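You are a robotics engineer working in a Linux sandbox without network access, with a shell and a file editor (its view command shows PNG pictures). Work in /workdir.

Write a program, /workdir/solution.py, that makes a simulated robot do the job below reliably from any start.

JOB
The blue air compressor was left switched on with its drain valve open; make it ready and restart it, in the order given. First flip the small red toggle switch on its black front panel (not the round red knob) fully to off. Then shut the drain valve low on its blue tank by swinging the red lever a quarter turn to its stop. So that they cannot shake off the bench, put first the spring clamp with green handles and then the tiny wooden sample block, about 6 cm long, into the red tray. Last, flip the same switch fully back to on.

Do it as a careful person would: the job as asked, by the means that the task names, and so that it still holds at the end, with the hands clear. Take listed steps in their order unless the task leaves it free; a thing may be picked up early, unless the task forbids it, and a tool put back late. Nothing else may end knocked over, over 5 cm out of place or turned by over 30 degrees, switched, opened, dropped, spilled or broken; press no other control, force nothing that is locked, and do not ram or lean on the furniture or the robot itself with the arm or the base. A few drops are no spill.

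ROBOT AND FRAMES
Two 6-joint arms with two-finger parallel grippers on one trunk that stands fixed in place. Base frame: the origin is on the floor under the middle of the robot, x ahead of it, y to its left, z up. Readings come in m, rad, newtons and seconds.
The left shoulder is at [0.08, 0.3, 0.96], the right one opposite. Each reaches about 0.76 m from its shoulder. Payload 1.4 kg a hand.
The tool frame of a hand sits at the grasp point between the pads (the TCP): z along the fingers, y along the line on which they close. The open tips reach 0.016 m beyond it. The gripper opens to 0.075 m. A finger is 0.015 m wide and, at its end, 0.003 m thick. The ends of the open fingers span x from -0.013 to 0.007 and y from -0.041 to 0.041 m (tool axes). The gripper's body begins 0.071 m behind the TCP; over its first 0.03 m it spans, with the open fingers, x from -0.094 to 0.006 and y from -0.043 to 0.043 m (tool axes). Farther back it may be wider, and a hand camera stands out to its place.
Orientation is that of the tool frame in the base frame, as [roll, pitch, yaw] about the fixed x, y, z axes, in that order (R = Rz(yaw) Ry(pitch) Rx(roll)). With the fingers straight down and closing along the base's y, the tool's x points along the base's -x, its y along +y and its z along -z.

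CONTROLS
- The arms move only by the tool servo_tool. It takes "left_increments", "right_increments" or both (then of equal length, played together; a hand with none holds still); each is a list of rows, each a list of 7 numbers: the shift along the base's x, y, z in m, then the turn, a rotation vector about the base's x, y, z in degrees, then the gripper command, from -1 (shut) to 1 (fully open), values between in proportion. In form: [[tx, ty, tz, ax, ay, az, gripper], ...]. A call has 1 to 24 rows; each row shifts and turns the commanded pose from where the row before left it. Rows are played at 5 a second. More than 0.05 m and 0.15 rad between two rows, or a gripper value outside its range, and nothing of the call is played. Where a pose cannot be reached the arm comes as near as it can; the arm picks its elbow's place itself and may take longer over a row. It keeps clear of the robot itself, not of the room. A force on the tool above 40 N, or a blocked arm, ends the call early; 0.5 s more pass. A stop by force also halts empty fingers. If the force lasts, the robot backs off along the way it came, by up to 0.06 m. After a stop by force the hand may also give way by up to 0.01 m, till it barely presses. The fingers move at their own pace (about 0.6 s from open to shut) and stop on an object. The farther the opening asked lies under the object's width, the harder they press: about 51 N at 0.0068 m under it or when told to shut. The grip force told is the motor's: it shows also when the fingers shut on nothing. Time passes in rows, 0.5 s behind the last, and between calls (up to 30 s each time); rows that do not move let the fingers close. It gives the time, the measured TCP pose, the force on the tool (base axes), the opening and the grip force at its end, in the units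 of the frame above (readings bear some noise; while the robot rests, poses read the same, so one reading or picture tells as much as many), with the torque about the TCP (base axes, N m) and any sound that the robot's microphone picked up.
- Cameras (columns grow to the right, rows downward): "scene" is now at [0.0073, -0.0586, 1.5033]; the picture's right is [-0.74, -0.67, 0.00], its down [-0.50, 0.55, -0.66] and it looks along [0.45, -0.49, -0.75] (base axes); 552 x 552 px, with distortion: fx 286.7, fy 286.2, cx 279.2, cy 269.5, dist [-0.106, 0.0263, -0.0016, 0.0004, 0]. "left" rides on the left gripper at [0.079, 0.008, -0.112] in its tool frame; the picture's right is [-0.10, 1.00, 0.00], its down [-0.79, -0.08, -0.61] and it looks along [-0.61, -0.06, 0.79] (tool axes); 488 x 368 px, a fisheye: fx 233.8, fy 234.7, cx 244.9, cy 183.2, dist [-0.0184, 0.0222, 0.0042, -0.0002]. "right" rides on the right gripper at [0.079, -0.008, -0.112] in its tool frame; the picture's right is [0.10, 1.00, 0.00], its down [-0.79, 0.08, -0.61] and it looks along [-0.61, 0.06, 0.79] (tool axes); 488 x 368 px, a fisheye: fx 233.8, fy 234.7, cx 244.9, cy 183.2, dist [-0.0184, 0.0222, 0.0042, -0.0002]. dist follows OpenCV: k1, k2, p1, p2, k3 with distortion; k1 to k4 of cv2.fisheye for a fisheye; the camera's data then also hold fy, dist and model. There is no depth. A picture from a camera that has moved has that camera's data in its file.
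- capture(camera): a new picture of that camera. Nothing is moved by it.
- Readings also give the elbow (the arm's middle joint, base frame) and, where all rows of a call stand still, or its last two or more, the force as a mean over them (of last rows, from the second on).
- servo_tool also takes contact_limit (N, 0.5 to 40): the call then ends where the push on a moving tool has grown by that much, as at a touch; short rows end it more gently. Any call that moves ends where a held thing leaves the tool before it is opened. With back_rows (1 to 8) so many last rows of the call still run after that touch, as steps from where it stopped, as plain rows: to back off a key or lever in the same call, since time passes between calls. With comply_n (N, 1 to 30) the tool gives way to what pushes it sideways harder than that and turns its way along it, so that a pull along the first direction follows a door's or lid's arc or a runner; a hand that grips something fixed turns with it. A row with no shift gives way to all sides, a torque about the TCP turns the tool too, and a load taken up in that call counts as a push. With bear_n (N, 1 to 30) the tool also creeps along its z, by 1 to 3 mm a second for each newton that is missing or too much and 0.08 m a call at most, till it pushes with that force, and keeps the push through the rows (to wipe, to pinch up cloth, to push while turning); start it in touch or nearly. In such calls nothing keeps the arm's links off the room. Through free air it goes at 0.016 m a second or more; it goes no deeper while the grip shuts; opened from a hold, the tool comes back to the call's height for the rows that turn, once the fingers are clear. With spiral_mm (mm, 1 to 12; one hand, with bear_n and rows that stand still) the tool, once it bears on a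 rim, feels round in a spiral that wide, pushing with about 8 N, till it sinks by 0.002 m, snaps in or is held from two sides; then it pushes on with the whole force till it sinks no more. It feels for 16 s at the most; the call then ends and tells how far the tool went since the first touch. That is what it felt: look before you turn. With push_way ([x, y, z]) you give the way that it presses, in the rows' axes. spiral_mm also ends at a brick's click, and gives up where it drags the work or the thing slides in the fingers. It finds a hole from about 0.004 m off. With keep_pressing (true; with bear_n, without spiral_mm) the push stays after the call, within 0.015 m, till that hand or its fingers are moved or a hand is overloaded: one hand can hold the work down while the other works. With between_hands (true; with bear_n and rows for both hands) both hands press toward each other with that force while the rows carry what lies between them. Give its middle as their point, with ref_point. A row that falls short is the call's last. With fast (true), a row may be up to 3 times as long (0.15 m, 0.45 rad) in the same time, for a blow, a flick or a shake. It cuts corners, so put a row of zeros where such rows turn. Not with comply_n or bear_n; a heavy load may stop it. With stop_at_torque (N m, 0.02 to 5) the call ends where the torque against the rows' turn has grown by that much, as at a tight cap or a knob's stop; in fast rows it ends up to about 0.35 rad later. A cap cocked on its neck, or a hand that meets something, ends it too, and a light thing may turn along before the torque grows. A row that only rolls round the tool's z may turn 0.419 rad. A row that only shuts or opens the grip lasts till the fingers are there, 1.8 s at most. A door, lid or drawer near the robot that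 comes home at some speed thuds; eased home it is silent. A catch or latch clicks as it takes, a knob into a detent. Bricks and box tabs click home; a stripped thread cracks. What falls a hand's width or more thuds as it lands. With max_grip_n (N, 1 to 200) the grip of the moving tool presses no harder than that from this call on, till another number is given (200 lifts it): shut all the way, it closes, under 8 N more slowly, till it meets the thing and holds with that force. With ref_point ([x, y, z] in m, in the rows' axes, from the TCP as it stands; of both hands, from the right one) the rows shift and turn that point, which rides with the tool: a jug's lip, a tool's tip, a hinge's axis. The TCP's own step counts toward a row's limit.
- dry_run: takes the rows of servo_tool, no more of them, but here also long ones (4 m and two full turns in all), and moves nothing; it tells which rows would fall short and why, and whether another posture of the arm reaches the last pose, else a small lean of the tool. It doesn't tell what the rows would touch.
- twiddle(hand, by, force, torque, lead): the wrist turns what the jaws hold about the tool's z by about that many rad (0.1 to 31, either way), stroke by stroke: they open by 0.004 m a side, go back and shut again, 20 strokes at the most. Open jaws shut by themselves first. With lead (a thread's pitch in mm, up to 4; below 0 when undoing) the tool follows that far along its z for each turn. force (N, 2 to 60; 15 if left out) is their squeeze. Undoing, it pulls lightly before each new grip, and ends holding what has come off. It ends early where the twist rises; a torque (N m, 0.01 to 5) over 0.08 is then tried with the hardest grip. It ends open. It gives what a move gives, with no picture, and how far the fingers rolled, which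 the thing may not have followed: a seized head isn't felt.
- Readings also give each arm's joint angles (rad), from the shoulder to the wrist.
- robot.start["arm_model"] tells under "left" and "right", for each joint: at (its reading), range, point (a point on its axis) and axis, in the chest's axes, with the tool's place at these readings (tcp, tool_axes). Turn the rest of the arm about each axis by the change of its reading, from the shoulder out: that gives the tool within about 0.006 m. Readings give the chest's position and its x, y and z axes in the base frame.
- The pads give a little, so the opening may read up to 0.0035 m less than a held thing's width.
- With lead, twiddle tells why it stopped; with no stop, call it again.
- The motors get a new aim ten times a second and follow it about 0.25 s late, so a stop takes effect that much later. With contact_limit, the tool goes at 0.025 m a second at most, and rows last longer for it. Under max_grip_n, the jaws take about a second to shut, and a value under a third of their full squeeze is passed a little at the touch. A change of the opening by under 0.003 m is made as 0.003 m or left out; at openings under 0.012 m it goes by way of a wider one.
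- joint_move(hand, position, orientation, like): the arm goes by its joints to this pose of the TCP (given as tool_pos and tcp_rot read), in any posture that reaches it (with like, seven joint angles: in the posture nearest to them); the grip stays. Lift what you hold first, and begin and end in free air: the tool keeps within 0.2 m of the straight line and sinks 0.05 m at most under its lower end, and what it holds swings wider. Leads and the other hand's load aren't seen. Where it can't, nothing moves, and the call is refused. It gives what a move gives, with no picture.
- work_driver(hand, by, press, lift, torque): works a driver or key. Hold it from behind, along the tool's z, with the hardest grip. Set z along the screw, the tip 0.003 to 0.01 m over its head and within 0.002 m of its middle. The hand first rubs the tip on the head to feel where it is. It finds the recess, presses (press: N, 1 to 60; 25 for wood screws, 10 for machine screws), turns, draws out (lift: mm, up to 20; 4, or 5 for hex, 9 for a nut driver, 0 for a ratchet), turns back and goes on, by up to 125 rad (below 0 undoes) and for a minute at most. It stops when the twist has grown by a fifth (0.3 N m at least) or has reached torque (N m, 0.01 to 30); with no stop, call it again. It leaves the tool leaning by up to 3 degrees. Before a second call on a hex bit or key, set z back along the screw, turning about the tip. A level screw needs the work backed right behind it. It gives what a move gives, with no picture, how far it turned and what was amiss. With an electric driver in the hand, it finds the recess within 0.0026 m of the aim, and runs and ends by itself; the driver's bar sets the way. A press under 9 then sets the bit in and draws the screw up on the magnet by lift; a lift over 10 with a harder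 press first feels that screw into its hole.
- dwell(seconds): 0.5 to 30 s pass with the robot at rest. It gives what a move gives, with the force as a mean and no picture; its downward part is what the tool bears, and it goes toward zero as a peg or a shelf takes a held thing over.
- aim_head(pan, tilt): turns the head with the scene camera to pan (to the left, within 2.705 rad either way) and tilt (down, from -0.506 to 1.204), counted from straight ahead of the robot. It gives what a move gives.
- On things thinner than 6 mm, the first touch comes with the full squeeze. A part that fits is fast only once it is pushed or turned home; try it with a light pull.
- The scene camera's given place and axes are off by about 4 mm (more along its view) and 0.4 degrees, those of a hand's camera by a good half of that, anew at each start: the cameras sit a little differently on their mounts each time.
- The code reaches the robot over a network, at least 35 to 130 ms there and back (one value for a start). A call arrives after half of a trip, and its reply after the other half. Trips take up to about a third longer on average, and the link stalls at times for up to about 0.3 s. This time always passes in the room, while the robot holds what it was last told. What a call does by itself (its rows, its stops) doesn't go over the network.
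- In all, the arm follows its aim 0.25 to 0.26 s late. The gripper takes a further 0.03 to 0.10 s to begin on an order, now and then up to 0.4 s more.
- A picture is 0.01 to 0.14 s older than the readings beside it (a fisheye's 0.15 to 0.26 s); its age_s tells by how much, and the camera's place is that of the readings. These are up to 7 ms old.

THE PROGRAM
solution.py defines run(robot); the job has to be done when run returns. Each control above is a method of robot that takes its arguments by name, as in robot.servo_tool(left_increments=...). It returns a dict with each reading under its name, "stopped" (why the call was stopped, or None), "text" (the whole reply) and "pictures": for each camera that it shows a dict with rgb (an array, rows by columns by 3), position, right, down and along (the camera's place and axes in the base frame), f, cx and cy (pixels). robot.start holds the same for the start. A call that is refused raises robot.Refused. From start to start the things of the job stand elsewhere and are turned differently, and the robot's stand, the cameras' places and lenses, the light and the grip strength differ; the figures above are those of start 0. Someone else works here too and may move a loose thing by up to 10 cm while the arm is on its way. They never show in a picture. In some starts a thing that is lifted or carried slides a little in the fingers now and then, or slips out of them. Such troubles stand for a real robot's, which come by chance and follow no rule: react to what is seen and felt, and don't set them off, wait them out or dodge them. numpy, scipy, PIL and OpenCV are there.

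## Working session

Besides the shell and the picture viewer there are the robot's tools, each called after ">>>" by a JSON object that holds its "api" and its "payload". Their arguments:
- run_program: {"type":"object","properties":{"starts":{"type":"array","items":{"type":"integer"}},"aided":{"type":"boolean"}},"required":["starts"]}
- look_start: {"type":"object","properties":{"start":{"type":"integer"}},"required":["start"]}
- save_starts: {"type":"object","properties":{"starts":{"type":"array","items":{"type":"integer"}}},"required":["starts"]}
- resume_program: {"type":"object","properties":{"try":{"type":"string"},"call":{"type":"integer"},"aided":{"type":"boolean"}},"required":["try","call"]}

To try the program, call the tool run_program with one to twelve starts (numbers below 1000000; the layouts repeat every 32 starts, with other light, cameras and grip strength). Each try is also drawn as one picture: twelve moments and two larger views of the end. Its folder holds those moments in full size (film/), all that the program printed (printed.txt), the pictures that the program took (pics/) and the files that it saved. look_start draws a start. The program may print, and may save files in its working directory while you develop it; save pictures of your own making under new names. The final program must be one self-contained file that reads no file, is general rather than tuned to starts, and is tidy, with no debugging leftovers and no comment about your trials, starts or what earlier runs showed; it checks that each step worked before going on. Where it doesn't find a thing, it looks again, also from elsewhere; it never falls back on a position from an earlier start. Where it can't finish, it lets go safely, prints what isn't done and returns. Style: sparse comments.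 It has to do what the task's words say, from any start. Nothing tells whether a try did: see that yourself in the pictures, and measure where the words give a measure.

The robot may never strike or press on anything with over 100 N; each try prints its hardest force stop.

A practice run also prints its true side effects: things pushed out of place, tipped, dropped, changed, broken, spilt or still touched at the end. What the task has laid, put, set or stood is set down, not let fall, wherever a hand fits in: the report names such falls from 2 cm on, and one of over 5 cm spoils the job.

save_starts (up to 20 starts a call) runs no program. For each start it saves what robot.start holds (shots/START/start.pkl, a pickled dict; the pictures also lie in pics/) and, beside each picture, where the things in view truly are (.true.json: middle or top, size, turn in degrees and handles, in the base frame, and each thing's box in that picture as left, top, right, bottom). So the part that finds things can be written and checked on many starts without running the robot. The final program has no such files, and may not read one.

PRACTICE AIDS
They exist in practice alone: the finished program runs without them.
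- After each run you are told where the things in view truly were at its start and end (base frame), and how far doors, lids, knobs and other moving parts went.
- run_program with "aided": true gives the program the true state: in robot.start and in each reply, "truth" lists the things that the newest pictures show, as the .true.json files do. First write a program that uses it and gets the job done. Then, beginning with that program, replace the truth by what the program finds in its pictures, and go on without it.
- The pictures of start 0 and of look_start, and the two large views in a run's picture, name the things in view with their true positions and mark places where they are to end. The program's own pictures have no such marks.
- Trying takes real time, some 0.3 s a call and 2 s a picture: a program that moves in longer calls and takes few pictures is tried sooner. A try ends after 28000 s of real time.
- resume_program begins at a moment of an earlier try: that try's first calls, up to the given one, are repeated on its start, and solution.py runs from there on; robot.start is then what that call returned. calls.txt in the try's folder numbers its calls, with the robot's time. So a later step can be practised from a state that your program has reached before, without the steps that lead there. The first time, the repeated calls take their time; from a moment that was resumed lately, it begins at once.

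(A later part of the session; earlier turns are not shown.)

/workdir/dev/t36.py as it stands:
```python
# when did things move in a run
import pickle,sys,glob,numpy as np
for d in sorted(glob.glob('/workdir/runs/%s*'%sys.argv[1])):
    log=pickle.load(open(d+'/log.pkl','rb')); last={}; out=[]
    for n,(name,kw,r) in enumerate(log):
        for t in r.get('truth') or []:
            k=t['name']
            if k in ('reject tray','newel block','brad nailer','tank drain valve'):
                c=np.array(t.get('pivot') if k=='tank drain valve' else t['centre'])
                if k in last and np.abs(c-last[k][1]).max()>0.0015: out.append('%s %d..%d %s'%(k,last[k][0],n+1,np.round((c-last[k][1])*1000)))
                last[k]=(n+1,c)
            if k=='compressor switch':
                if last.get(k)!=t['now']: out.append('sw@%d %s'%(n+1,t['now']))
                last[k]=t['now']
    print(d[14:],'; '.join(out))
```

>>> {"api": "run_program", "payload": {"starts": [152,136,169,173,183,187,174,175,191,188], "aided": true}}

```text
start 152: the program ran to its end; ended at 384 s after 232 calls; force stops 0; side effects: none; picture: runs/032_start152/film.png
truly, at the start (base frame, m): compressor switch middle [0.731, -0.07, 1.064], turned to 24.0 degrees (shut -24.0, open 24.0); tank drain valve middle [0.737, -0.04, 0.951], turned to 90.0 degrees (shut 0.0, open 90.0); spring clamp middle [0.447, 0.057, 0.89], turned 43.0 degrees; reject tray middle [0.558, -0.195, 0.91], turned 90.0 degrees; oak sample middle [0.418, -0.096, 0.889], turned 26.0 degrees; vise screw middle [0.251, 0.518, 0.888], turned to 3547.5 degrees (shut 0.0, open 7200.0); newel block middle [0.53, 0.25, 0.924], turned -10.0 degrees; brad nailer middle [0.537, -0.445, 0.906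], turned 90.0 degrees; vise jaw middle [0.32, 0.55, 0.955], slid to 0.0493 (shut 0.0, open 0.1); nailer magazine middle [0.56, -0.351, 0.904], slid to 0.0 (shut 0.0, open 0.11); hinges drawer middle [0.564, 0.343, 0.761], slid to 0.0 (shut 0.0, open 0.328); pulls drawer middle [0.564, -0.273, 0.761], slid to 0.0 (shut 0.0, open 0.328); spring clamp handle middle [0.48, 0.034, 0.89], turned to -0.0 degrees (shut 0.0, open 38.0)
truly, at the end (base frame, m): compressor switch middle [0.731, -0.07, 1.064], turned to 24.0 degrees (shut -24.0, open 24.0); tank drain valve middle [0.738, -0.06, 0.931], turned to -0.0 degrees (shut 0.0, open 90.0); spring clamp middle [0.552, -0.209, 0.894], turned 75.0 degrees; reject tray middle [0.558, -0.194, 0.91], turned 90.0 degrees; oak sample middle [0.524, -0.148, 0.893], turned 75.0 degrees; vise jaw middle [0.32, 0.55, 0.955], slid to 0.0493 (shut 0.0, open 0.1); vise screw middle [0.251, 0.518, 0.888], turned to 3547.5 degrees (shut 0.0, open 7200.0); nailer trigger middle [0.494, -0.465, 0.906], slid to -0.0 (shut 0.0, open 0.006); brad nailer middle [0.537, -0.445, 0.906], turned 90.0 degrees; nailer safety nose middle [0.44, -0.342, 0.906], slid to -0.0 (shut 0.0, open 0.006); newel block middle [0.53, 0.25, 0.924], turned -10.0 degrees; nailer magazine middle [0.56, -0.351, 0.904], slid to 0.0 (shut 0.0, open 0.11); niche back middle [0.43, -0.8, 0.886], turned -93.0 degrees
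truly, parts that move: compressor switch turns from -24 (shut) to 24 (open) degrees: 24 at the start, -24 to 24 on the way, 24 at the end; tank drain valve turns from 0 (shut) to 90 (open) degrees: 90 at the start, -0 to 90 on the way, -0 at the end; vise screw turns from 0 (shut) to 7200 (open) degrees: 3547.5 at the start, 3547.5 to 3547.5 on the way, 3547.5 at the end; vise jaw slides from 0 (shut) to 100 (open) mm: 49.3 at the start, 49.3 to 49.3 on the way, 49.3 at the end; nailer magazine slides from 0 (shut) to 110 (open) mm: 0 at the start, 0 to 0 on the way, 0 at the end; hinges drawer slides from 0 (shut) to 328 (open) mm: 0 at the start, 0 to 0 on the way, 0 at the end; pulls drawer slides from 0 (shut) to 328 (open) mm: 0 at the start, 0 to 0 on the way, 0 at the end; spring clamp handle turns from 0 (shut) to 38 (open) degrees: -0 at the start, -0 to -0 on the way, -0 at the end
Done: switch off
Done: drain valve shut
Done: clamp into the tray
Done: block into the tray
Done: switch on

start 136: the program ran to its end; ended at 405 s after 236 calls; force stops 0; side effects: none; picture: runs/032_start136/film.png
truly, at the start (base frame, m): compressor switch middle [0.731, -0.02, 1.064], turned to 24.0 degrees (shut -24.0, open 24.0); tank drain valve middle [0.737, 0.01, 0.951], turned to 90.0 degrees (shut 0.0, open 90.0); spring clamp middle [0.508, 0.181, 0.89], turned -52.0 degrees; reject tray middle [0.558, -0.145, 0.91], turned 90.0 degrees; oak sample middle [0.391, -0.085, 0.889], turned -102.0 degrees; nailer safety nose middle [0.44, -0.292, 0.906], slid to -0.0 (shut 0.0, open 0.006); nailer trigger middle [0.494, -0.415, 0.906], slid to -0.0 (shut 0.0, open 0.006); brad nailer middle [0.537, -0.395, 0.906], turned 90.0 degrees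; newel block middle [0.53, 0.3, 0.924], turned -10.0 degrees; spring clamp handle middle [0.482, 0.149, 0.89], turned to -0.0 degrees (shut 0.0, open 38.0); nailer magazine middle [0.56, -0.301, 0.904], slid to 0.0 (shut 0.0, open 0.11); vise screw middle [0.251, 0.568, 0.888], turned to 3547.5 degrees (shut 0.0, open 7200.0); pulls drawer middle [0.564, -0.223, 0.761], slid to 0.0 (shut 0.0, open 0.328); hinges drawer middle [0.564, 0.393, 0.761], slid to 0.0 (shut 0.0, open 0.328); nailer magazine catch middle [0.625, -0.286, 0.906], turned to -0.0 degrees (shut 0.0, open 14.0)
truly, at the end (base frame, m): compressor switch middle [0.731, -0.02, 1.064], turned to 24.0 degrees (shut -24.0, open 24.0); tank drain valve middle [0.738, -0.01, 0.931], turned to -0.0 degrees (shut 0.0, open 90.0); spring clamp middle [0.562, -0.146, 0.894], turned 74.0 degrees; reject tray middle [0.558, -0.141, 0.91], turned 89.0 degrees; oak sample middle [0.517, -0.101, 0.893], turned -92.0 degrees; vise jaw middle [0.32, 0.6, 0.955], slid to 0.0493 (shut 0.0, open 0.1); vise screw middle [0.251, 0.568, 0.888], turned to 3547.5 degrees (shut 0.0, open 7200.0); nailer trigger middle [0.494, -0.415, 0.906], slid to -0.0 (shut 0.0, open 0.006); brad nailer middle [0.537, -0.395, 0.906], turned 90.0 degrees; nailer safety nose middle [0.44, -0.292, 0.906], slid to -0.0 (shut 0.0, open 0.006); newel block middle [0.53, 0.3, 0.924], turned -10.0 degrees; nailer magazine middle [0.56, -0.301, 0.904], slid to 0.0 (shut 0.0, open 0.11); niche back middle [0.43, -0.75, 0.886], turned -93.0 degrees; nailer magazine catch middle [0.625, -0.286, 0.906], turned to -0.0 degrees (shut 0.0, open 14.0)
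truly, parts that move: compressor switch turns from -24 (shut) to 24 (open) degrees: 24 at the start, -24 to 24 on the way, 24 at the end; tank drain valve turns from 0 (shut) to 90 (open) degrees: 90 at the start, -0 to 90 on the way, -0 at the end; nailer safety nose slides from 0 (shut) to 6 (open) mm: -0 at the start, -0 to -0 on the way, -0 at the end; nailer trigger slides from 0 (shut) to 6 (open) mm: -0 at the start, -0 to -0 on the way, -0 at the end; spring clamp handle turns from 0 (shut) to 38 (open) degrees: -0 at the start, -0 to -0 on the way, -0 at the end; nailer magazine slides from 0 (shut) to 110 (open) mm: 0 at the start, 0 to 0 on the way, 0 at the end; vise screw turns from 0 (shut) to 7200 (open) degrees: 3547.5 at the start, 3547.5 to 3547.5 on the way, 3547.5 at the end; pulls drawer slides from 0 (shut) to 328 (open) mm: 0 at the start, 0 to 0 on the way, 0 at the end
Done: switch off
Done: drain valve shut
Done: clamp into the tray
Done: block into the tray
Done: switch on

start 169: the program ran to its end; ended at 342 s after 189 calls; force stops 0; side effects: none; picture: runs/032_start169/film.png
truly, at the start (base frame, m): compressor switch middle [0.731, -0.07, 1.064], turned to 24.0 degrees (shut -24.0, open 24.0); tank drain valve middle [0.737, -0.04, 0.951], turned to 90.0 degrees (shut 0.0, open 90.0); spring clamp middle [0.495, 0.056, 0.89], turned -124.0 degrees; reject tray middle [0.558, -0.195, 0.91], turned 90.0 degrees; oak sample middle [0.361, -0.164, 0.889], turned -140.0 degrees; vise screw middle [0.251, 0.518, 0.888], turned to 3547.5 degrees (shut 0.0, open 7200.0); newel block middle [0.53, 0.25, 0.924], turned -10.0 degrees; brad nailer middle [0.537, -0.445, 0.906], turned 90.0 degrees; nailer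 magazine middle [0.56, -0.351, 0.904], slid to 0.0 (shut 0.0, open 0.11); vise jaw middle [0.32, 0.55, 0.955], slid to 0.0493 (shut 0.0, open 0.1); spring clamp handle middle [0.458, 0.071, 0.89], turned to -0.0 degrees (shut 0.0, open 38.0); pulls drawer middle [0.564, -0.273, 0.761], slid to 0.0 (shut 0.0, open 0.328); hinges drawer middle [0.564, 0.343, 0.761], slid to 0.0 (shut 0.0, open 0.328)
truly, at the end (base frame, m): compressor switch middle [0.731, -0.07, 1.064], turned to 24.0 degrees (shut -24.0, open 24.0); tank drain valve middle [0.738, -0.06, 0.931], turned to -0.0 degrees (shut 0.0, open 90.0); spring clamp middle [0.594, -0.179, 0.894], turned -76.0 degrees; reject tray middle [0.558, -0.195, 0.91], turned 90.0 degrees; oak sample middle [0.513, -0.241, 0.893], turned 90.0 degrees; vise jaw middle [0.32, 0.55, 0.955], slid to 0.0493 (shut 0.0, open 0.1); vise screw middle [0.251, 0.518, 0.888], turned to 3547.5 degrees (shut 0.0, open 7200.0); nailer trigger middle [0.494, -0.465, 0.906], slid to -0.0 (shut 0.0, open 0.006); brad nailer middle [0.537, -0.445, 0.906], turned 90.0 degrees; nailer safety nose middle [0.44, -0.342, 0.906], slid to -0.0 (shut 0.0, open 0.006); nailer magazine middle [0.56, -0.351, 0.904], slid to 0.0 (shut 0.0, open 0.11); newel block middle [0.53, 0.25, 0.924], turned -10.0 degrees; niche back middle [0.43, -0.8, 0.886], turned -93.0 degrees; nailer magazine catch middle [0.625, -0.336, 0.906], turned to -0.0 degrees (shut 0.0, open 14.0)
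truly, parts that move: compressor switch turns from -24 (shut) to 24 (open) degrees: 24 at the start, -24 to 24 on the way, 24 at the end; tank drain valve turns from 0 (shut) to 90 (open) degrees: 90 at the start, -0 to 90 on the way, -0 at the end; vise screw turns from 0 (shut) to 7200 (open) degrees: 3547.5 at the start, 3547.5 to 3547.5 on the way, 3547.5 at the end; nailer magazine slides from 0 (shut) to 110 (open) mm: 0 at the start, 0 to 0 on the way, 0 at the end; vise jaw slides from 0 (shut) to 100 (open) mm: 49.3 at the start, 49.3 to 49.3 on the way, 49.3 at the end; spring clamp handle turns from 0 (shut) to 38 (open) degrees: -0 at the start, -0 to -0 on the way, -0 at the end; pulls drawer slides from 0 (shut) to 328 (open) mm: 0 at the start, 0 to 0 on the way, 0 at the end; hinges drawer slides from 0 (shut) to 328 (open) mm: 0 at the start, 0 to 0 on the way, 0 at the end
Done: switch off
Done: drain valve shut
Done: clamp into the tray
Done: block into the tray
Done: switch on

start 173: the program ran to its end; ended at 323 s after 181 calls; force stops 0; side effects: none; picture: runs/032_start173/film.png
truly, at the start (base frame, m): compressor switch middle [0.731, -0.07, 1.064], turned to 24.0 degrees (shut -24.0, open 24.0); tank drain valve middle [0.737, -0.04, 0.951], turned to 90.0 degrees (shut 0.0, open 90.0); spring clamp middle [0.39, 0.114, 0.89], turned 62.0 degrees; reject tray middle [0.558, -0.195, 0.91], turned 90.0 degrees; oak sample middle [0.434, -0.184, 0.889], turned 71.0 degrees; vise screw middle [0.251, 0.518, 0.888], turned to 3547.5 degrees (shut 0.0, open 7200.0); spring clamp handle middle [0.429, 0.102, 0.89], turned to -0.0 degrees (shut 0.0, open 38.0); newel block middle [0.53, 0.25, 0.924], turned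 -10.0 degrees; brad nailer middle [0.537, -0.445, 0.906], turned 90.0 degrees; nailer magazine middle [0.56, -0.351, 0.904], slid to 0.0 (shut 0.0, open 0.11); vise jaw middle [0.32, 0.55, 0.955], slid to 0.0493 (shut 0.0, open 0.1); pulls drawer middle [0.564, -0.273, 0.761], slid to 0.0 (shut 0.0, open 0.328); hinges drawer middle [0.564, 0.343, 0.761], slid to 0.0 (shut 0.0, open 0.328)
truly, at the end (base frame, m): compressor switch middle [0.731, -0.07, 1.064], turned to 24.0 degrees (shut -24.0, open 24.0); tank drain valve middle [0.737, -0.059, 0.931], turned to -0.0 degrees (shut 0.0, open 90.0); spring clamp middle [0.572, -0.167, 0.894], turned 75.0 degrees; reject tray middle [0.558, -0.195, 0.91], turned 90.0 degrees; oak sample middle [0.532, -0.131, 0.893], turned 90.0 degrees; vise jaw middle [0.32, 0.55, 0.955], slid to 0.0493 (shut 0.0, open 0.1); vise screw middle [0.251, 0.518, 0.888], turned to 3547.5 degrees (shut 0.0, open 7200.0); nailer trigger middle [0.494, -0.465, 0.906], slid to -0.0 (shut 0.0, open 0.006); brad nailer middle [0.537, -0.445, 0.906], turned 90.0 degrees; nailer safety nose middle [0.44, -0.342, 0.906], slid to -0.0 (shut 0.0, open 0.006); nailer magazine middle [0.56, -0.351, 0.904], slid to 0.0 (shut 0.0, open 0.11); newel block middle [0.53, 0.25, 0.924], turned -10.0 degrees; niche back middle [0.43, -0.8, 0.886], turned -93.0 degrees; nailer magazine catch middle [0.625, -0.336, 0.906], turned to -0.0 degrees (shut 0.0, open 14.0)
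truly, parts that move: compressor switch turns from -24 (shut) to 24 (open) degrees: 24 at the start, -24 to 24 on the way, 24 at the end; tank drain valve turns from 0 (shut) to 90 (open) degrees: 90 at the start, -0 to 90 on the way, -0 at the end; vise screw turns from 0 (shut) to 7200 (open) degrees: 3547.5 at the start, 3547.5 to 3547.5 on the way, 3547.5 at the end; spring clamp handle turns from 0 (shut) to 38 (open) degrees: -0 at the start, -0 to -0 on the way, -0 at the end; nailer magazine slides from 0 (shut) to 110 (open) mm: 0 at the start, 0 to 0 on the way, 0 at the end; vise jaw slides from 0 (shut) to 100 (open) mm: 49.3 at the start, 49.3 to 49.3 on the way, 49.3 at the end; pulls drawer slides from 0 (shut) to 328 (open) mm: 0 at the start, 0 to 0 on the way, 0 at the end; hinges drawer slides from 0 (shut) to 328 (open) mm: 0 at the start, 0 to 0 on the way, 0 at the end
Done: switch off
Done: drain valve shut
Done: clamp into the tray
Done: block into the tray
Done: switch on

start 183: the program ran to its end; ended at 370 s after 227 calls; force stops 1, the hardest at 43 N; side effects: none; picture: runs/032_start183/film.png
truly, at the start (base frame, m): compressor switch middle [0.731, -0.07, 1.064], turned to 24.0 degrees (shut -24.0, open 24.0); tank drain valve middle [0.737, -0.04, 0.951], turned to 90.0 degrees (shut 0.0, open 90.0); spring clamp middle [0.539, 0.054, 0.89], turned -118.0 degrees; reject tray middle [0.558, -0.195, 0.91], turned 90.0 degrees; oak sample middle [0.387, 0.019, 0.889], turned -122.0 degrees; vise screw middle [0.251, 0.518, 0.888], turned to 3547.5 degrees (shut 0.0, open 7200.0); newel block middle [0.53, 0.25, 0.924], turned -10.0 degrees; brad nailer middle [0.537, -0.445, 0.906], turned 90.0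 degrees; nailer magazine middle [0.56, -0.351, 0.904], slid to 0.0 (shut 0.0, open 0.11); vise jaw middle [0.32, 0.55, 0.955], slid to 0.0493 (shut 0.0, open 0.1); pulls drawer middle [0.564, -0.273, 0.761], slid to 0.0 (shut 0.0, open 0.328); hinges drawer middle [0.564, 0.343, 0.761], slid to 0.0 (shut 0.0, open 0.328); spring clamp handle middle [0.5, 0.064, 0.89], turned to -0.0 degrees (shut 0.0, open 38.0)
truly, at the end (base frame, m): compressor switch middle [0.732, -0.071, 1.064], turned to 24.0 degrees (shut -24.0, open 24.0); tank drain valve middle [0.738, -0.061, 0.931], turned to -0.0 degrees (shut 0.0, open 90.0); spring clamp middle [0.594, -0.182, 0.894], turned -75.0 degrees; reject tray middle [0.558, -0.195, 0.91], turned 90.0 degrees; oak sample middle [0.516, -0.243, 0.893], turned -75.0 degrees; vise screw middle [0.251, 0.518, 0.888], turned to 3547.5 degrees (shut 0.0, open 7200.0); nailer trigger middle [0.494, -0.465, 0.906], slid to -0.0 (shut 0.0, open 0.006); brad nailer middle [0.537, -0.445, 0.906], turned 90.0 degrees; nailer safety nose middle [0.44, -0.342, 0.906], slid to -0.0 (shut 0.0, open 0.006); nailer magazine middle [0.56, -0.351, 0.904], slid to 0.0 (shut 0.0, open 0.11); newel block middle [0.53, 0.25, 0.924], turned -10.0 degrees; niche back middle [0.43, -0.8, 0.886], turned -93.0 degrees; nailer magazine catch middle [0.625, -0.336, 0.906], turned to -0.0 degrees (shut 0.0, open 14.0)
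truly, parts that move: compressor switch turns from -24 (shut) to 24 (open) degrees: 24 at the start, -24 to 24 on the way, 24 at the end; tank drain valve turns from 0 (shut) to 90 (open) degrees: 90 at the start, -0 to 90 on the way, -0 at the end; vise screw turns from 0 (shut) to 7200 (open) degrees: 3547.5 at the start, 3547.5 to 3547.5 on the way, 3547.5 at the end; nailer magazine slides from 0 (shut) to 110 (open) mm: 0 at the start, 0 to 0 on the way, 0 at the end; vise jaw slides from 0 (shut) to 100 (open) mm: 49.3 at the start, 49.3 to 49.3 on the way, 49.3 at the end; pulls drawer slides from 0 (shut) to 328 (open) mm: 0 at the start, 0 to 0 on the way, 0 at the end; hinges drawer slides from 0 (shut) to 328 (open) mm: 0 at the start, 0 to 0 on the way, 0 at the end; spring clamp handle turns from 0 (shut) to 38 (open) degrees: -0 at the start, -0 to -0 on the way, -0 at the end
Done: switch off
Done: drain valve shut
Done: clamp into the tray
Done: block into the tray
Done: switch on

start 187: the program ran to its end; ended at 376 s after 211 calls; force stops 0; side effects: none; picture: runs/032_start187/film.png
truly, at the start (base frame, m): compressor switch middle [0.731, -0.07, 1.064], turned to 24.0 degrees (shut -24.0, open 24.0); tank drain valve middle [0.737, -0.04, 0.951], turned to 90.0 degrees (shut 0.0, open 90.0); spring clamp middle [0.547, 0.1, 0.89], turned 41.0 degrees; reject tray middle [0.558, -0.195, 0.91], turned 90.0 degrees; oak sample middle [0.419, -0.149, 0.889], turned 173.0 degrees; vise screw middle [0.251, 0.518, 0.888], turned to 3547.5 degrees (shut 0.0, open 7200.0); newel block middle [0.53, 0.25, 0.924], turned -10.0 degrees; brad nailer middle [0.537, -0.445, 0.906], turned 90.0 degrees; nailer magazine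 middle [0.56, -0.351, 0.904], slid to 0.0 (shut 0.0, open 0.11); vise jaw middle [0.32, 0.55, 0.955], slid to 0.0493 (shut 0.0, open 0.1); pulls drawer middle [0.564, -0.273, 0.761], slid to 0.0 (shut 0.0, open 0.328); hinges drawer middle [0.564, 0.343, 0.761], slid to 0.0 (shut 0.0, open 0.328); spring clamp handle middle [0.58, 0.076, 0.89], turned to -0.0 degrees (shut 0.0, open 38.0)
truly, at the end (base frame, m): compressor switch middle [0.731, -0.07, 1.064], turned to 24.0 degrees (shut -24.0, open 24.0); tank drain valve middle [0.738, -0.059, 0.931], turned to -0.0 degrees (shut 0.0, open 90.0); spring clamp middle [0.6, -0.179, 0.894], turned -73.0 degrees; reject tray middle [0.558, -0.195, 0.91], turned 90.0 degrees; oak sample middle [0.528, -0.249, 0.893], turned -91.0 degrees; vise jaw middle [0.32, 0.55, 0.955], slid to 0.0493 (shut 0.0, open 0.1); vise screw middle [0.251, 0.518, 0.888], turned to 3547.5 degrees (shut 0.0, open 7200.0); nailer trigger middle [0.494, -0.465, 0.906], slid to -0.0 (shut 0.0, open 0.006); brad nailer middle [0.537, -0.445, 0.906], turned 90.0 degrees; nailer safety nose middle [0.44, -0.342, 0.906], slid to -0.0 (shut 0.0, open 0.006); nailer magazine middle [0.56, -0.351, 0.904], slid to 0.0 (shut 0.0, open 0.11); newel block middle [0.53, 0.25, 0.924], turned -10.0 degrees; niche back middle [0.43, -0.8, 0.886], turned -93.0 degrees; nailer magazine catch middle [0.625, -0.336, 0.906], turned to -0.0 degrees (shut 0.0, open 14.0); mixing cup middle [0.42, 0.86, 0.93], turned -90.0 degrees
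truly, parts that move: compressor switch turns from -24 (shut) to 24 (open) degrees: 24 at the start, -24 to 24 on the way, 24 at the end; tank drain valve turns from 0 (shut) to 90 (open) degrees: 90 at the start, -0 to 90 on the way, -0 at the end; vise screw turns from 0 (shut) to 7200 (open) degrees: 3547.5 at the start, 3547.5 to 3547.5 on the way, 3547.5 at the end; nailer magazine slides from 0 (shut) to 110 (open) mm: 0 at the start, 0 to 0 on the way, 0 at the end; vise jaw slides from 0 (shut) to 100 (open) mm: 49.3 at the start, 49.3 to 49.3 on the way, 49.3 at the end; pulls drawer slides from 0 (shut) to 328 (open) mm: 0 at the start, 0 to 0 on the way, 0 at the end; hinges drawer slides from 0 (shut) to 328 (open) mm: 0 at the start, 0 to 0 on the way, 0 at the end; spring clamp handle turns from 0 (shut) to 38 (open) degrees: -0 at the start, -0 to -0 on the way, -0 at the end
Done: switch off
Done: drain valve shut
Done: clamp into the tray
Done: block into the tray
Done: switch on

start 174: the program ran to its end; ended at 325 s after 178 calls; force stops 0; side effects: none; picture: runs/032_start174/film.png
truly, at the start (base frame, m): compressor switch middle [0.731, -0.02, 1.064], turned to 24.0 degrees (shut -24.0, open 24.0); tank drain valve middle [0.737, 0.01, 0.951], turned to 90.0 degrees (shut 0.0, open 90.0); spring clamp middle [0.491, 0.13, 0.89], turned 14.0 degrees; reject tray middle [0.558, -0.145, 0.91], turned 90.0 degrees; oak sample middle [0.392, 0.046, 0.889], turned -131.0 degrees; nailer safety nose middle [0.44, -0.292, 0.906], slid to -0.0 (shut 0.0, open 0.006); brad nailer middle [0.537, -0.395, 0.906], turned 90.0 degrees; newel block middle [0.53, 0.3, 0.924], turned -10.0 degrees; nailer magazine middle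 [0.56, -0.301, 0.904], slid to 0.0 (shut 0.0, open 0.11); spring clamp handle middle [0.509, 0.093, 0.89], turned to -0.0 degrees (shut 0.0, open 38.0); pulls drawer middle [0.564, -0.223, 0.761], slid to 0.0 (shut 0.0, open 0.328); hinges drawer middle [0.564, 0.393, 0.761], slid to 0.0 (shut 0.0, open 0.328); nailer magazine catch middle [0.625, -0.286, 0.906], turned to -0.0 degrees (shut 0.0, open 14.0)
truly, at the end (base frame, m): compressor switch middle [0.731, -0.02, 1.064], turned to 24.0 degrees (shut -24.0, open 24.0); tank drain valve middle [0.738, -0.01, 0.931], turned to -0.0 degrees (shut 0.0, open 90.0); spring clamp middle [0.6, -0.116, 0.894], turned -61.0 degrees; reject tray middle [0.558, -0.145, 0.91], turned 90.0 degrees; oak sample middle [0.525, -0.198, 0.893], turned -180.0 degrees; vise jaw middle [0.32, 0.6, 0.955], slid to 0.0493 (shut 0.0, open 0.1); vise screw middle [0.251, 0.568, 0.888], turned to 3547.5 degrees (shut 0.0, open 7200.0); nailer trigger middle [0.494, -0.415, 0.906], slid to -0.0 (shut 0.0, open 0.006); brad nailer middle [0.537, -0.395, 0.906], turned 90.0 degrees; nailer safety nose middle [0.44, -0.292, 0.906], slid to -0.0 (shut 0.0, open 0.006); nailer magazine middle [0.56, -0.301, 0.904], slid to 0.0 (shut 0.0, open 0.11); niche back middle [0.43, -0.75, 0.886], turned -93.0 degrees; newel block middle [0.53, 0.3, 0.924], turned -10.0 degrees; nailer magazine catch middle [0.625, -0.286, 0.906], turned to -0.0 degrees (shut 0.0, open 14.0)
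truly, parts that move: compressor switch turns from -24 (shut) to 24 (open) degrees: 24 at the start, -24 to 24 on the way, 24 at the end; tank drain valve turns from 0 (shut) to 90 (open) degrees: 90 at the start, -0 to 90 on the way, -0 at the end; nailer safety nose slides from 0 (shut) to 6 (open) mm: -0 at the start, -0 to -0 on the way, -0 at the end; nailer magazine slides from 0 (shut) to 110 (open) mm: 0 at the start, 0 to 0 on the way, 0 at the end; spring clamp handle turns from 0 (shut) to 38 (open) degrees: -0 at the start, -0 to -0 on the way, -0 at the end; pulls drawer slides from 0 (shut) to 328 (open) mm: 0 at the start, 0 to 0 on the way, 0 at the end; hinges drawer slides from 0 (shut) to 328 (open) mm: 0 at the start, 0 to 0 on the way, 0 at the end; nailer magazine catch turns from 0 (shut) to 14 (open) degrees: -0 at the start, -0 to -0 on the way, -0 at the end
Done: switch off
Done: drain valve shut
Done: clamp into the tray
Done: block into the tray
Done: switch on

start 175: the program ran to its end; ended at 302 s after 180 calls; force stops 0; side effects: none; picture: runs/032_start175/film.png
truly, at the start (base frame, m): compressor switch middle [0.731, -0.02, 1.064], turned to 24.0 degrees (shut -24.0, open 24.0); tank drain valve middle [0.737, 0.01, 0.951], turned to 90.0 degrees (shut 0.0, open 90.0); spring clamp middle [0.47, 0.168, 0.89], turned -112.0 degrees; reject tray middle [0.558, -0.145, 0.91], turned 90.0 degrees; oak sample middle [0.385, -0.052, 0.889], turned -27.0 degrees; nailer safety nose middle [0.44, -0.292, 0.906], slid to -0.0 (shut 0.0, open 0.006); spring clamp handle middle [0.43, 0.175, 0.89], turned to -0.0 degrees (shut 0.0, open 38.0); brad nailer middle [0.537, -0.395, 0.906], turned 90.0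 degrees; newel block middle [0.53, 0.3, 0.924], turned -10.0 degrees; nailer magazine middle [0.56, -0.301, 0.904], slid to 0.0 (shut 0.0, open 0.11); pulls drawer middle [0.564, -0.223, 0.761], slid to 0.0 (shut 0.0, open 0.328); hinges drawer middle [0.564, 0.393, 0.761], slid to 0.0 (shut 0.0, open 0.328)
truly, at the end (base frame, m): compressor switch middle [0.731, -0.02, 1.064], turned to 24.0 degrees (shut -24.0, open 24.0); tank drain valve middle [0.737, -0.009, 0.931], turned to -0.0 degrees (shut 0.0, open 90.0); spring clamp middle [0.607, -0.144, 0.894], turned -89.0 degrees; reject tray middle [0.558, -0.145, 0.91], turned 90.0 degrees; oak sample middle [0.521, -0.19, 0.893], turned -90.0 degrees; vise jaw middle [0.32, 0.6, 0.955], slid to 0.0493 (shut 0.0, open 0.1); nailer trigger middle [0.494, -0.415, 0.906], slid to -0.0 (shut 0.0, open 0.006); brad nailer middle [0.537, -0.395, 0.906], turned 90.0 degrees; vise screw middle [0.251, 0.568, 0.888], turned to 3547.5 degrees (shut 0.0, open 7200.0); nailer safety nose middle [0.44, -0.292, 0.906], slid to -0.0 (shut 0.0, open 0.006); nailer magazine middle [0.56, -0.301, 0.904], slid to 0.0 (shut 0.0, open 0.11); newel block middle [0.53, 0.3, 0.924], turned -10.0 degrees; niche back middle [0.43, -0.75, 0.886], turned -93.0 degrees; nailer magazine catch middle [0.625, -0.286, 0.906], turned to -0.0 degrees (shut 0.0, open 14.0)
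truly, parts that move: compressor switch turns from -24 (shut) to 24 (open) degrees: 24 at the start, -24 to 24 on the way, 24 at the end; tank drain valve turns from 0 (shut) to 90 (open) degrees: 90 at the start, -0 to 90 on the way, -0 at the end; nailer safety nose slides from 0 (shut) to 6 (open) mm: -0 at the start, -0 to -0 on the way, -0 at the end; spring clamp handle turns from 0 (shut) to 38 (open) degrees: -0 at the start, -0 to -0 on the way, -0 at the end; nailer magazine slides from 0 (shut) to 110 (open) mm: 0 at the start, 0 to 0 on the way, 0 at the end; pulls drawer slides from 0 (shut) to 328 (open) mm: 0 at the start, 0 to 0 on the way, 0 at the end; hinges drawer slides from 0 (shut) to 328 (open) mm: 0 at the start, 0 to 0 on the way, 0 at the end; staple gun lever turns from 0 (shut) to 24 (open) degrees: -0 at the start, -0 to -0 on the way, -0 at the end
Done: switch off
Done: drain valve shut
Done: clamp into the tray
Done: block into the tray
Done: switch on

start 191: the program ran to its end; ended at 425 s after 240 calls; force stops 0; side effects: none; picture: runs/032_start191/film.png
truly, at the start (base frame, m): compressor switch middle [0.731, -0.02, 1.064], turned to 24.0 degrees (shut -24.0, open 24.0); tank drain valve middle [0.737, 0.01, 0.951], turned to 90.0 degrees (shut 0.0, open 90.0); spring clamp middle [0.57, 0.161, 0.89], turned -12.0 degrees; reject tray middle [0.558, -0.145, 0.91], turned 90.0 degrees; oak sample middle [0.436, -0.105, 0.889], turned -98.0 degrees; brad nailer middle [0.537, -0.395, 0.906], turned 90.0 degrees; newel block middle [0.53, 0.3, 0.924], turned -10.0 degrees; nailer magazine middle [0.56, -0.301, 0.904], slid to 0.0 (shut 0.0, open 0.11); pulls drawer middle [0.564, -0.223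, 0.761], slid to 0.0 (shut 0.0, open 0.328); hinges drawer middle [0.564, 0.393, 0.761], slid to 0.0 (shut 0.0, open 0.328); spring clamp handle middle [0.571, 0.121, 0.89], turned to -0.0 degrees (shut 0.0, open 38.0)
truly, at the end (base frame, m): compressor switch middle [0.731, -0.02, 1.064], turned to 24.0 degrees (shut -24.0, open 24.0); tank drain valve middle [0.738, -0.01, 0.931], turned to -0.0 degrees (shut 0.0, open 90.0); spring clamp middle [0.602, -0.13, 0.894], turned -74.0 degrees; reject tray middle [0.558, -0.145, 0.91], turned 90.0 degrees; oak sample middle [0.53, -0.205, 0.893], turned -90.0 degrees; vise jaw middle [0.32, 0.6, 0.955], slid to 0.0493 (shut 0.0, open 0.1); nailer trigger middle [0.494, -0.415, 0.906], slid to -0.0 (shut 0.0, open 0.006); brad nailer middle [0.537, -0.395, 0.906], turned 90.0 degrees; vise screw middle [0.251, 0.568, 0.888], turned to 3547.5 degrees (shut 0.0, open 7200.0); nailer safety nose middle [0.44, -0.292, 0.906], slid to -0.0 (shut 0.0, open 0.006); nailer magazine middle [0.56, -0.301, 0.904], slid to 0.0 (shut 0.0, open 0.11); newel block middle [0.53, 0.3, 0.924], turned -10.0 degrees; niche back middle [0.43, -0.75, 0.886], turned -93.0 degrees; nailer magazine catch middle [0.625, -0.286, 0.906], turned to -0.0 degrees (shut 0.0, open 14.0)
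truly, parts that move: compressor switch turns from -24 (shut) to 24 (open) degrees: 24 at the start, -24 to 24 on the way, 24 at the end; tank drain valve turns from 0 (shut) to 90 (open) degrees: 90 at the start, -0 to 90 on the way, -0 at the end; nailer magazine slides from 0 (shut) to 110 (open) mm: 0 at the start, 0 to 0 on the way, 0 at the end; pulls drawer slides from 0 (shut) to 328 (open) mm: 0 at the start, 0 to 0 on the way, 0 at the end; hinges drawer slides from 0 (shut) to 328 (open) mm: 0 at the start, 0 to 0 on the way, 0 at the end; spring clamp handle turns from 0 (shut) to 38 (open) degrees: -0 at the start, -0 to -0 on the way, -0 at the end; safety valve ring slides from 0 (shut) to 8 (open) mm: -0 at the start, -0 to -0 on the way, -0 at the end; staple gun lever turns from 0 (shut) to 24 (open) degrees: -0 at the start, -0 to -0 on the way, -0 at the end
Done: switch off
Done: drain valve shut
Done: clamp into the tray
Done: block into the tray
Done: switch on

start 188: the program ran to its end; ended at 382 s after 213 calls; force stops 0; side effects: none; picture: runs/032_start188/film.png
truly, at the start (base frame, m): compressor switch middle [0.731, 0.03, 1.064], turned to 24.0 degrees (shut -24.0, open 24.0); tank drain valve middle [0.737, 0.06, 0.951], turned to 90.0 degrees (shut 0.0, open 90.0); spring clamp middle [0.556, 0.155, 0.89], turned -62.0 degrees; reject tray middle [0.558, -0.095, 0.91], turned 90.0 degrees; oak sample middle [0.37, -0.037, 0.889], turned -44.0 degrees; nailer safety nose middle [0.44, -0.242, 0.906], slid to -0.0 (shut 0.0, open 0.006); nailer trigger middle [0.494, -0.365, 0.906], slid to -0.0 (shut 0.0, open 0.006); brad nailer middle [0.537, -0.345, 0.906], turned 90.0 degrees; newel block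 middle [0.53, 0.35, 0.924], turned -10.0 degrees; nailer magazine middle [0.56, -0.251, 0.904], slid to 0.0 (shut 0.0, open 0.11); spring clamp handle middle [0.525, 0.129, 0.89], turned to -0.0 degrees (shut 0.0, open 38.0); pulls drawer middle [0.564, -0.173, 0.761], slid to 0.0 (shut 0.0, open 0.328); hinges drawer middle [0.564, 0.443, 0.761], slid to 0.0 (shut 0.0, open 0.328); nailer magazine catch middle [0.625, -0.236, 0.906], turned to -0.0 degrees (shut 0.0, open 14.0); niche back middle [0.43, -0.7, 0.886], turned -93.0 degrees
truly, at the end (base frame, m): compressor switch middle [0.732, 0.03, 1.064], turned to 24.0 degrees (shut -24.0, open 24.0); tank drain valve middle [0.738, 0.04, 0.931], turned to -0.0 degrees (shut 0.0, open 90.0); spring clamp middle [0.595, -0.089, 0.894], turned -76.0 degrees; reject tray middle [0.558, -0.095, 0.91], turned 90.0 degrees; oak sample middle [0.506, -0.143, 0.893], turned -90.0 degrees; vise jaw middle [0.32, 0.65, 0.955], slid to 0.0493 (shut 0.0, open 0.1); vise screw middle [0.251, 0.618, 0.888], turned to 3547.5 degrees (shut 0.0, open 7200.0); nailer trigger middle [0.494, -0.365, 0.906], slid to -0.0 (shut 0.0, open 0.006); brad nailer middle [0.537, -0.345, 0.906], turned 90.0 degrees; nailer safety nose middle [0.44, -0.242, 0.906], slid to -0.0 (shut 0.0, open 0.006); newel block middle [0.53, 0.35, 0.924], turned -10.0 degrees; niche back middle [0.43, -0.7, 0.886], turned -93.0 degrees; nailer magazine middle [0.56, -0.251, 0.904], slid to 0.0 (shut 0.0, open 0.11); staple gun lever middle [0.631, -0.754, 1.004], turned to -0.0 degrees (shut 0.0, open 24.0); nailer magazine catch middle [0.625, -0.236, 0.906], turned to -0.0 degrees (shut 0.0, open 14.0)
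truly, parts that move: compressor switch turns from -24 (shut) to 24 (open) degrees: 24 at the start, -24 to 24 on the way, 24 at the end; tank drain valve turns from 0 (shut) to 90 (open) degrees: 90 at the start, -0 to 90 on the way, -0 at the end; nailer safety nose slides from 0 (shut) to 6 (open) mm: -0 at the start, -0 to -0 on the way, -0 at the end; nailer trigger slides from 0 (shut) to 6 (open) mm: -0 at the start, -0 to -0 on the way, -0 at the end; nailer magazine slides from 0 (shut) to 110 (open) mm: 0 at the start, 0 to 0 on the way, 0 at the end; spring clamp handle turns from 0 (shut) to 38 (open) degrees: -0 at the start, -0 to -0 on the way, -0 at the end; pulls drawer slides from 0 (shut) to 328 (open) mm: 0 at the start, 0 to 0 on the way, 0 at the end; hinges drawer slides from 0 (shut) to 328 (open) mm: 0 at the start, 0 to 0 on the way, 0 at the end
Done: switch off
Done: drain valve shut
Done: clamp into the tray
Done: block into the tray
Done: switch on
```

```bash
cd /workdir
cp -r dev/parts dev/parts_v28; for d in runs/032_*; do echo "== $d"; grep -E "STOPPED|BLOCKED|TROUBLE|NOT SEEN|NOT DOWN|RELAY|stroke valve|gripped" $d/trace.txt | sed -E 's/ cost.*lead/ lead/; s/open.*//; s/pick.*RELAY/RELAY/' | cut -c1-75 | tr '\n' ';' | sed 's/  */ /g'; echo; done; cd dev; python t36.py 032 | sed -E 's/sw@[0-9]+ -?[0-9.]+;? ?//g'
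```

```text
== runs/032_start136
[ 35 62.0] stroke valve left from 88: lead 80 turn 40 ;[ 57 87.8] stroke valve left from 65: lead 63 turn 23 ;[ 70 102.5] STOPPED stopped in row 2 (left hand): the held thing left the t;[ 77 110.4] stroke valve left from 21: lead 14 turn 17 ;[102 142.1] carry clamp left cost 3.83 RELAY;[119 174.4] gripped clamp 0.0406 [-1. -1. 2.] [ 2.3 -0.6 1. ];[146 227.1] gripped clamp 0.0421 [-1. 0. 0.] [0.7 0.5 1. ];[147 228.8] STOPPED stopped in row 6 (right hand): the held thing left the ;[165 269.4] gripped clamp 0.0425 [-1. -1. -0.] [-6.9 -5.2 -0.5];[196 351.4] gripped block 0.0589 [-0. 1. -0.] [-0.9 -0.5 0.3];
== runs/032_start152
[ 33 59.8] stroke valve right from 89: lead 79 turn 46 ;[ 43 82.1] stroke valve left from 90: lead 81 turn 29 ;[ 68 120.9] stroke valve left from 70: lead 67 turn 11 ;[ 89 143.9] stroke valve left from 58: lead 56 turn 11 ;[109 165.8] stroke valve left from 12: lead 5 turn 11 ;[156 247.0] gripped clamp 0.0101 [1. 0. 2.] [2.8 2.2 1.1];[186 324.5] gripped block 0.0295 [0. 0. 1.] [1. 0.9 0.7];
== runs/032_start169
[ 35 62.2] stroke valve right from 88: lead 78 turn 46 ;[ 63 103.8] stroke valve right from 47: lead 44 turn 29 ;[100 167.9] gripped clamp 0.0409 [-1. -1. 2.] [4.1 3.5 2.4];[101 170.0] STOPPED stopped in row 6 (right hand): the held thing left the ;[118 210.3] gripped clamp 0.041 [-1. -1. 1.] [-0.5 -0.5 -0.3];[149 286.7] gripped block 0.059 [-0. -0. -1.] [ 0.5 0.5 -0.3];
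== runs/032_start173
[ 43 79.8] stroke valve right from 88: lead 77 turn 40 ;[ 67 109.7] stroke valve right from 53: lead 44 turn 34 ;[109 177.8] gripped clamp 0.0411 [ 0. 2. -0.] [2.5 3.9 2.8];[141 267.0] gripped block 0.029 [-0. -0. 1.] [-1.3 -0.7 0. ];
== runs/032_start174
[ 34 62.0] stroke valve left from 88: lead 80 turn 46 ;[ 59 92.9] stroke valve left from 47: lead 39 turn 29 ;[ 76 113.0] STOPPED None;[ 98 156.6] gripped clamp 0.0101 [-0. 1. -1.] [2.2 3. 1.3];[112 181.5] look clamp NOT SEEN 0.61;[125 248.2] look block NOT SEEN 0.52;[131 255.4] look block NOT SEEN 0.53;[136 261.7] gripped block 0.0292 [0. 0. 2.] [-3.7 -3.5 -0.5];[142 269.1] look clamp NOT SEEN 0.58;
== runs/032_start175
[ 34 58.0] stroke valve left from 88: lead 80 turn 46 ;[ 59 87.8] stroke valve left from 47: lead 39 turn 29 ;[102 156.1] gripped clamp 0.0427 [-1. -2. 1.] [-4.5 -6.1 -0.5];[135 239.3] gripped block 0.0592 [-2. -1. 0.] [-2. -1.9 -0.7];
== runs/032_start183
[ 22 47.0] STOPPED stopped in row 1 (left hand): the force on the tool pas;[ 34 59.9] stroke valve right from 89: lead 73 turn 57 ;[ 58 98.0] stroke valve left from 78: lead 69 turn 34 ;[ 84 138.5] stroke valve left from 45: lead 43 turn 17 ;[108 166.3] stroke valve left from 1: lead 1 turn 11 ;[146 227.6] gripped clamp 0.0429 [-1. 0. -1.] [4.7 5. 2.5];[178 305.4] gripped block 0.0591 [-0. 0. 1.] [-0.2 -1.2 -0.2];[182 311.1] look tray NOT SEEN 0.59;[187 316.2] look clamp NOT SEEN 0.15;[192 320.2] look clamp NOT SEEN 0.41;
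== runs/032_start187
[ 33 60.1] stroke valve right from 88: lead 77 turn 46 ;[ 59 92.3] stroke valve right from 56: lead 52 turn 29 ;[ 86 127.5] carry clamp left cost 4.82 RELAY;[102 164.3] gripped clamp 0.0428 [ 0. -0. -1.] [ 2.7 -0.7 1.2];[141 240.1] gripped clamp 0.0426 [1. 1. 2.] [1.3 1.3 2.4];[170 317.2] gripped block 0.029 [1. 0. 2.] [1.6 0.4 0.6];[176 326.9] look clamp NOT SEEN 0.15;
== runs/032_start188
[ 35 65.1] stroke valve left from 90: lead 82 turn 46 ;[ 60 96.5] stroke valve left from 46: lead 40 turn 40 ;[ 87 133.1] carry clamp left cost 3.82 RELAY;[ 99 164.7] gripped clamp 0.0434 [-3. 2. -1.] [ 2.9 -0.6 0.7];[125 215.9] gripped clamp 0.0412 [-0. 0. 1.] [0.5 1.1 1.1];[152 291.7] look block NOT SEEN 0.42;[158 298.7] look block NOT SEEN 0.47;[163 305.5] gripped block 0.0592 [-0. 1. 1.] [0.8 0.8 0.3];[182 328.0] look block NOT SEEN 0.30;
== runs/032_start191
[ 34 61.1] stroke valve left from 88: lead 78 turn 46 ;[ 59 90.5] stroke valve left from 48: lead 46 turn 29 ;[ 85 125.7] carry clamp left cost 5.86 RELAY;[104 160.6] gripped clamp 0.0409 [ 0. -2. -4.] [ 4.2 -0.5 0.9];[133 215.2] gripped clamp 0.0413 [-2. -0. -3.] [1.6 0.8 0.4];[171 299.7] gripped block 0.0595 [0. 0. 0.] [-3.2 -0.7 0.1];[172 302.0] STOPPED stopped in row 7 (right hand): the held thing left the ;[194 361.3] gripped block 0.029 [-0. 0. -3.] [-1.8 -0.8 -0.4];[200 367.6] look clamp NOT SEEN 0.15;
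032_start136 reject tray 206..207 [0. 4. 0.]; 
032_start152 
032_start169 
032_start173 
032_start174 
032_start175 
032_start183 
032_start187 
032_start188 
032_start191 
```

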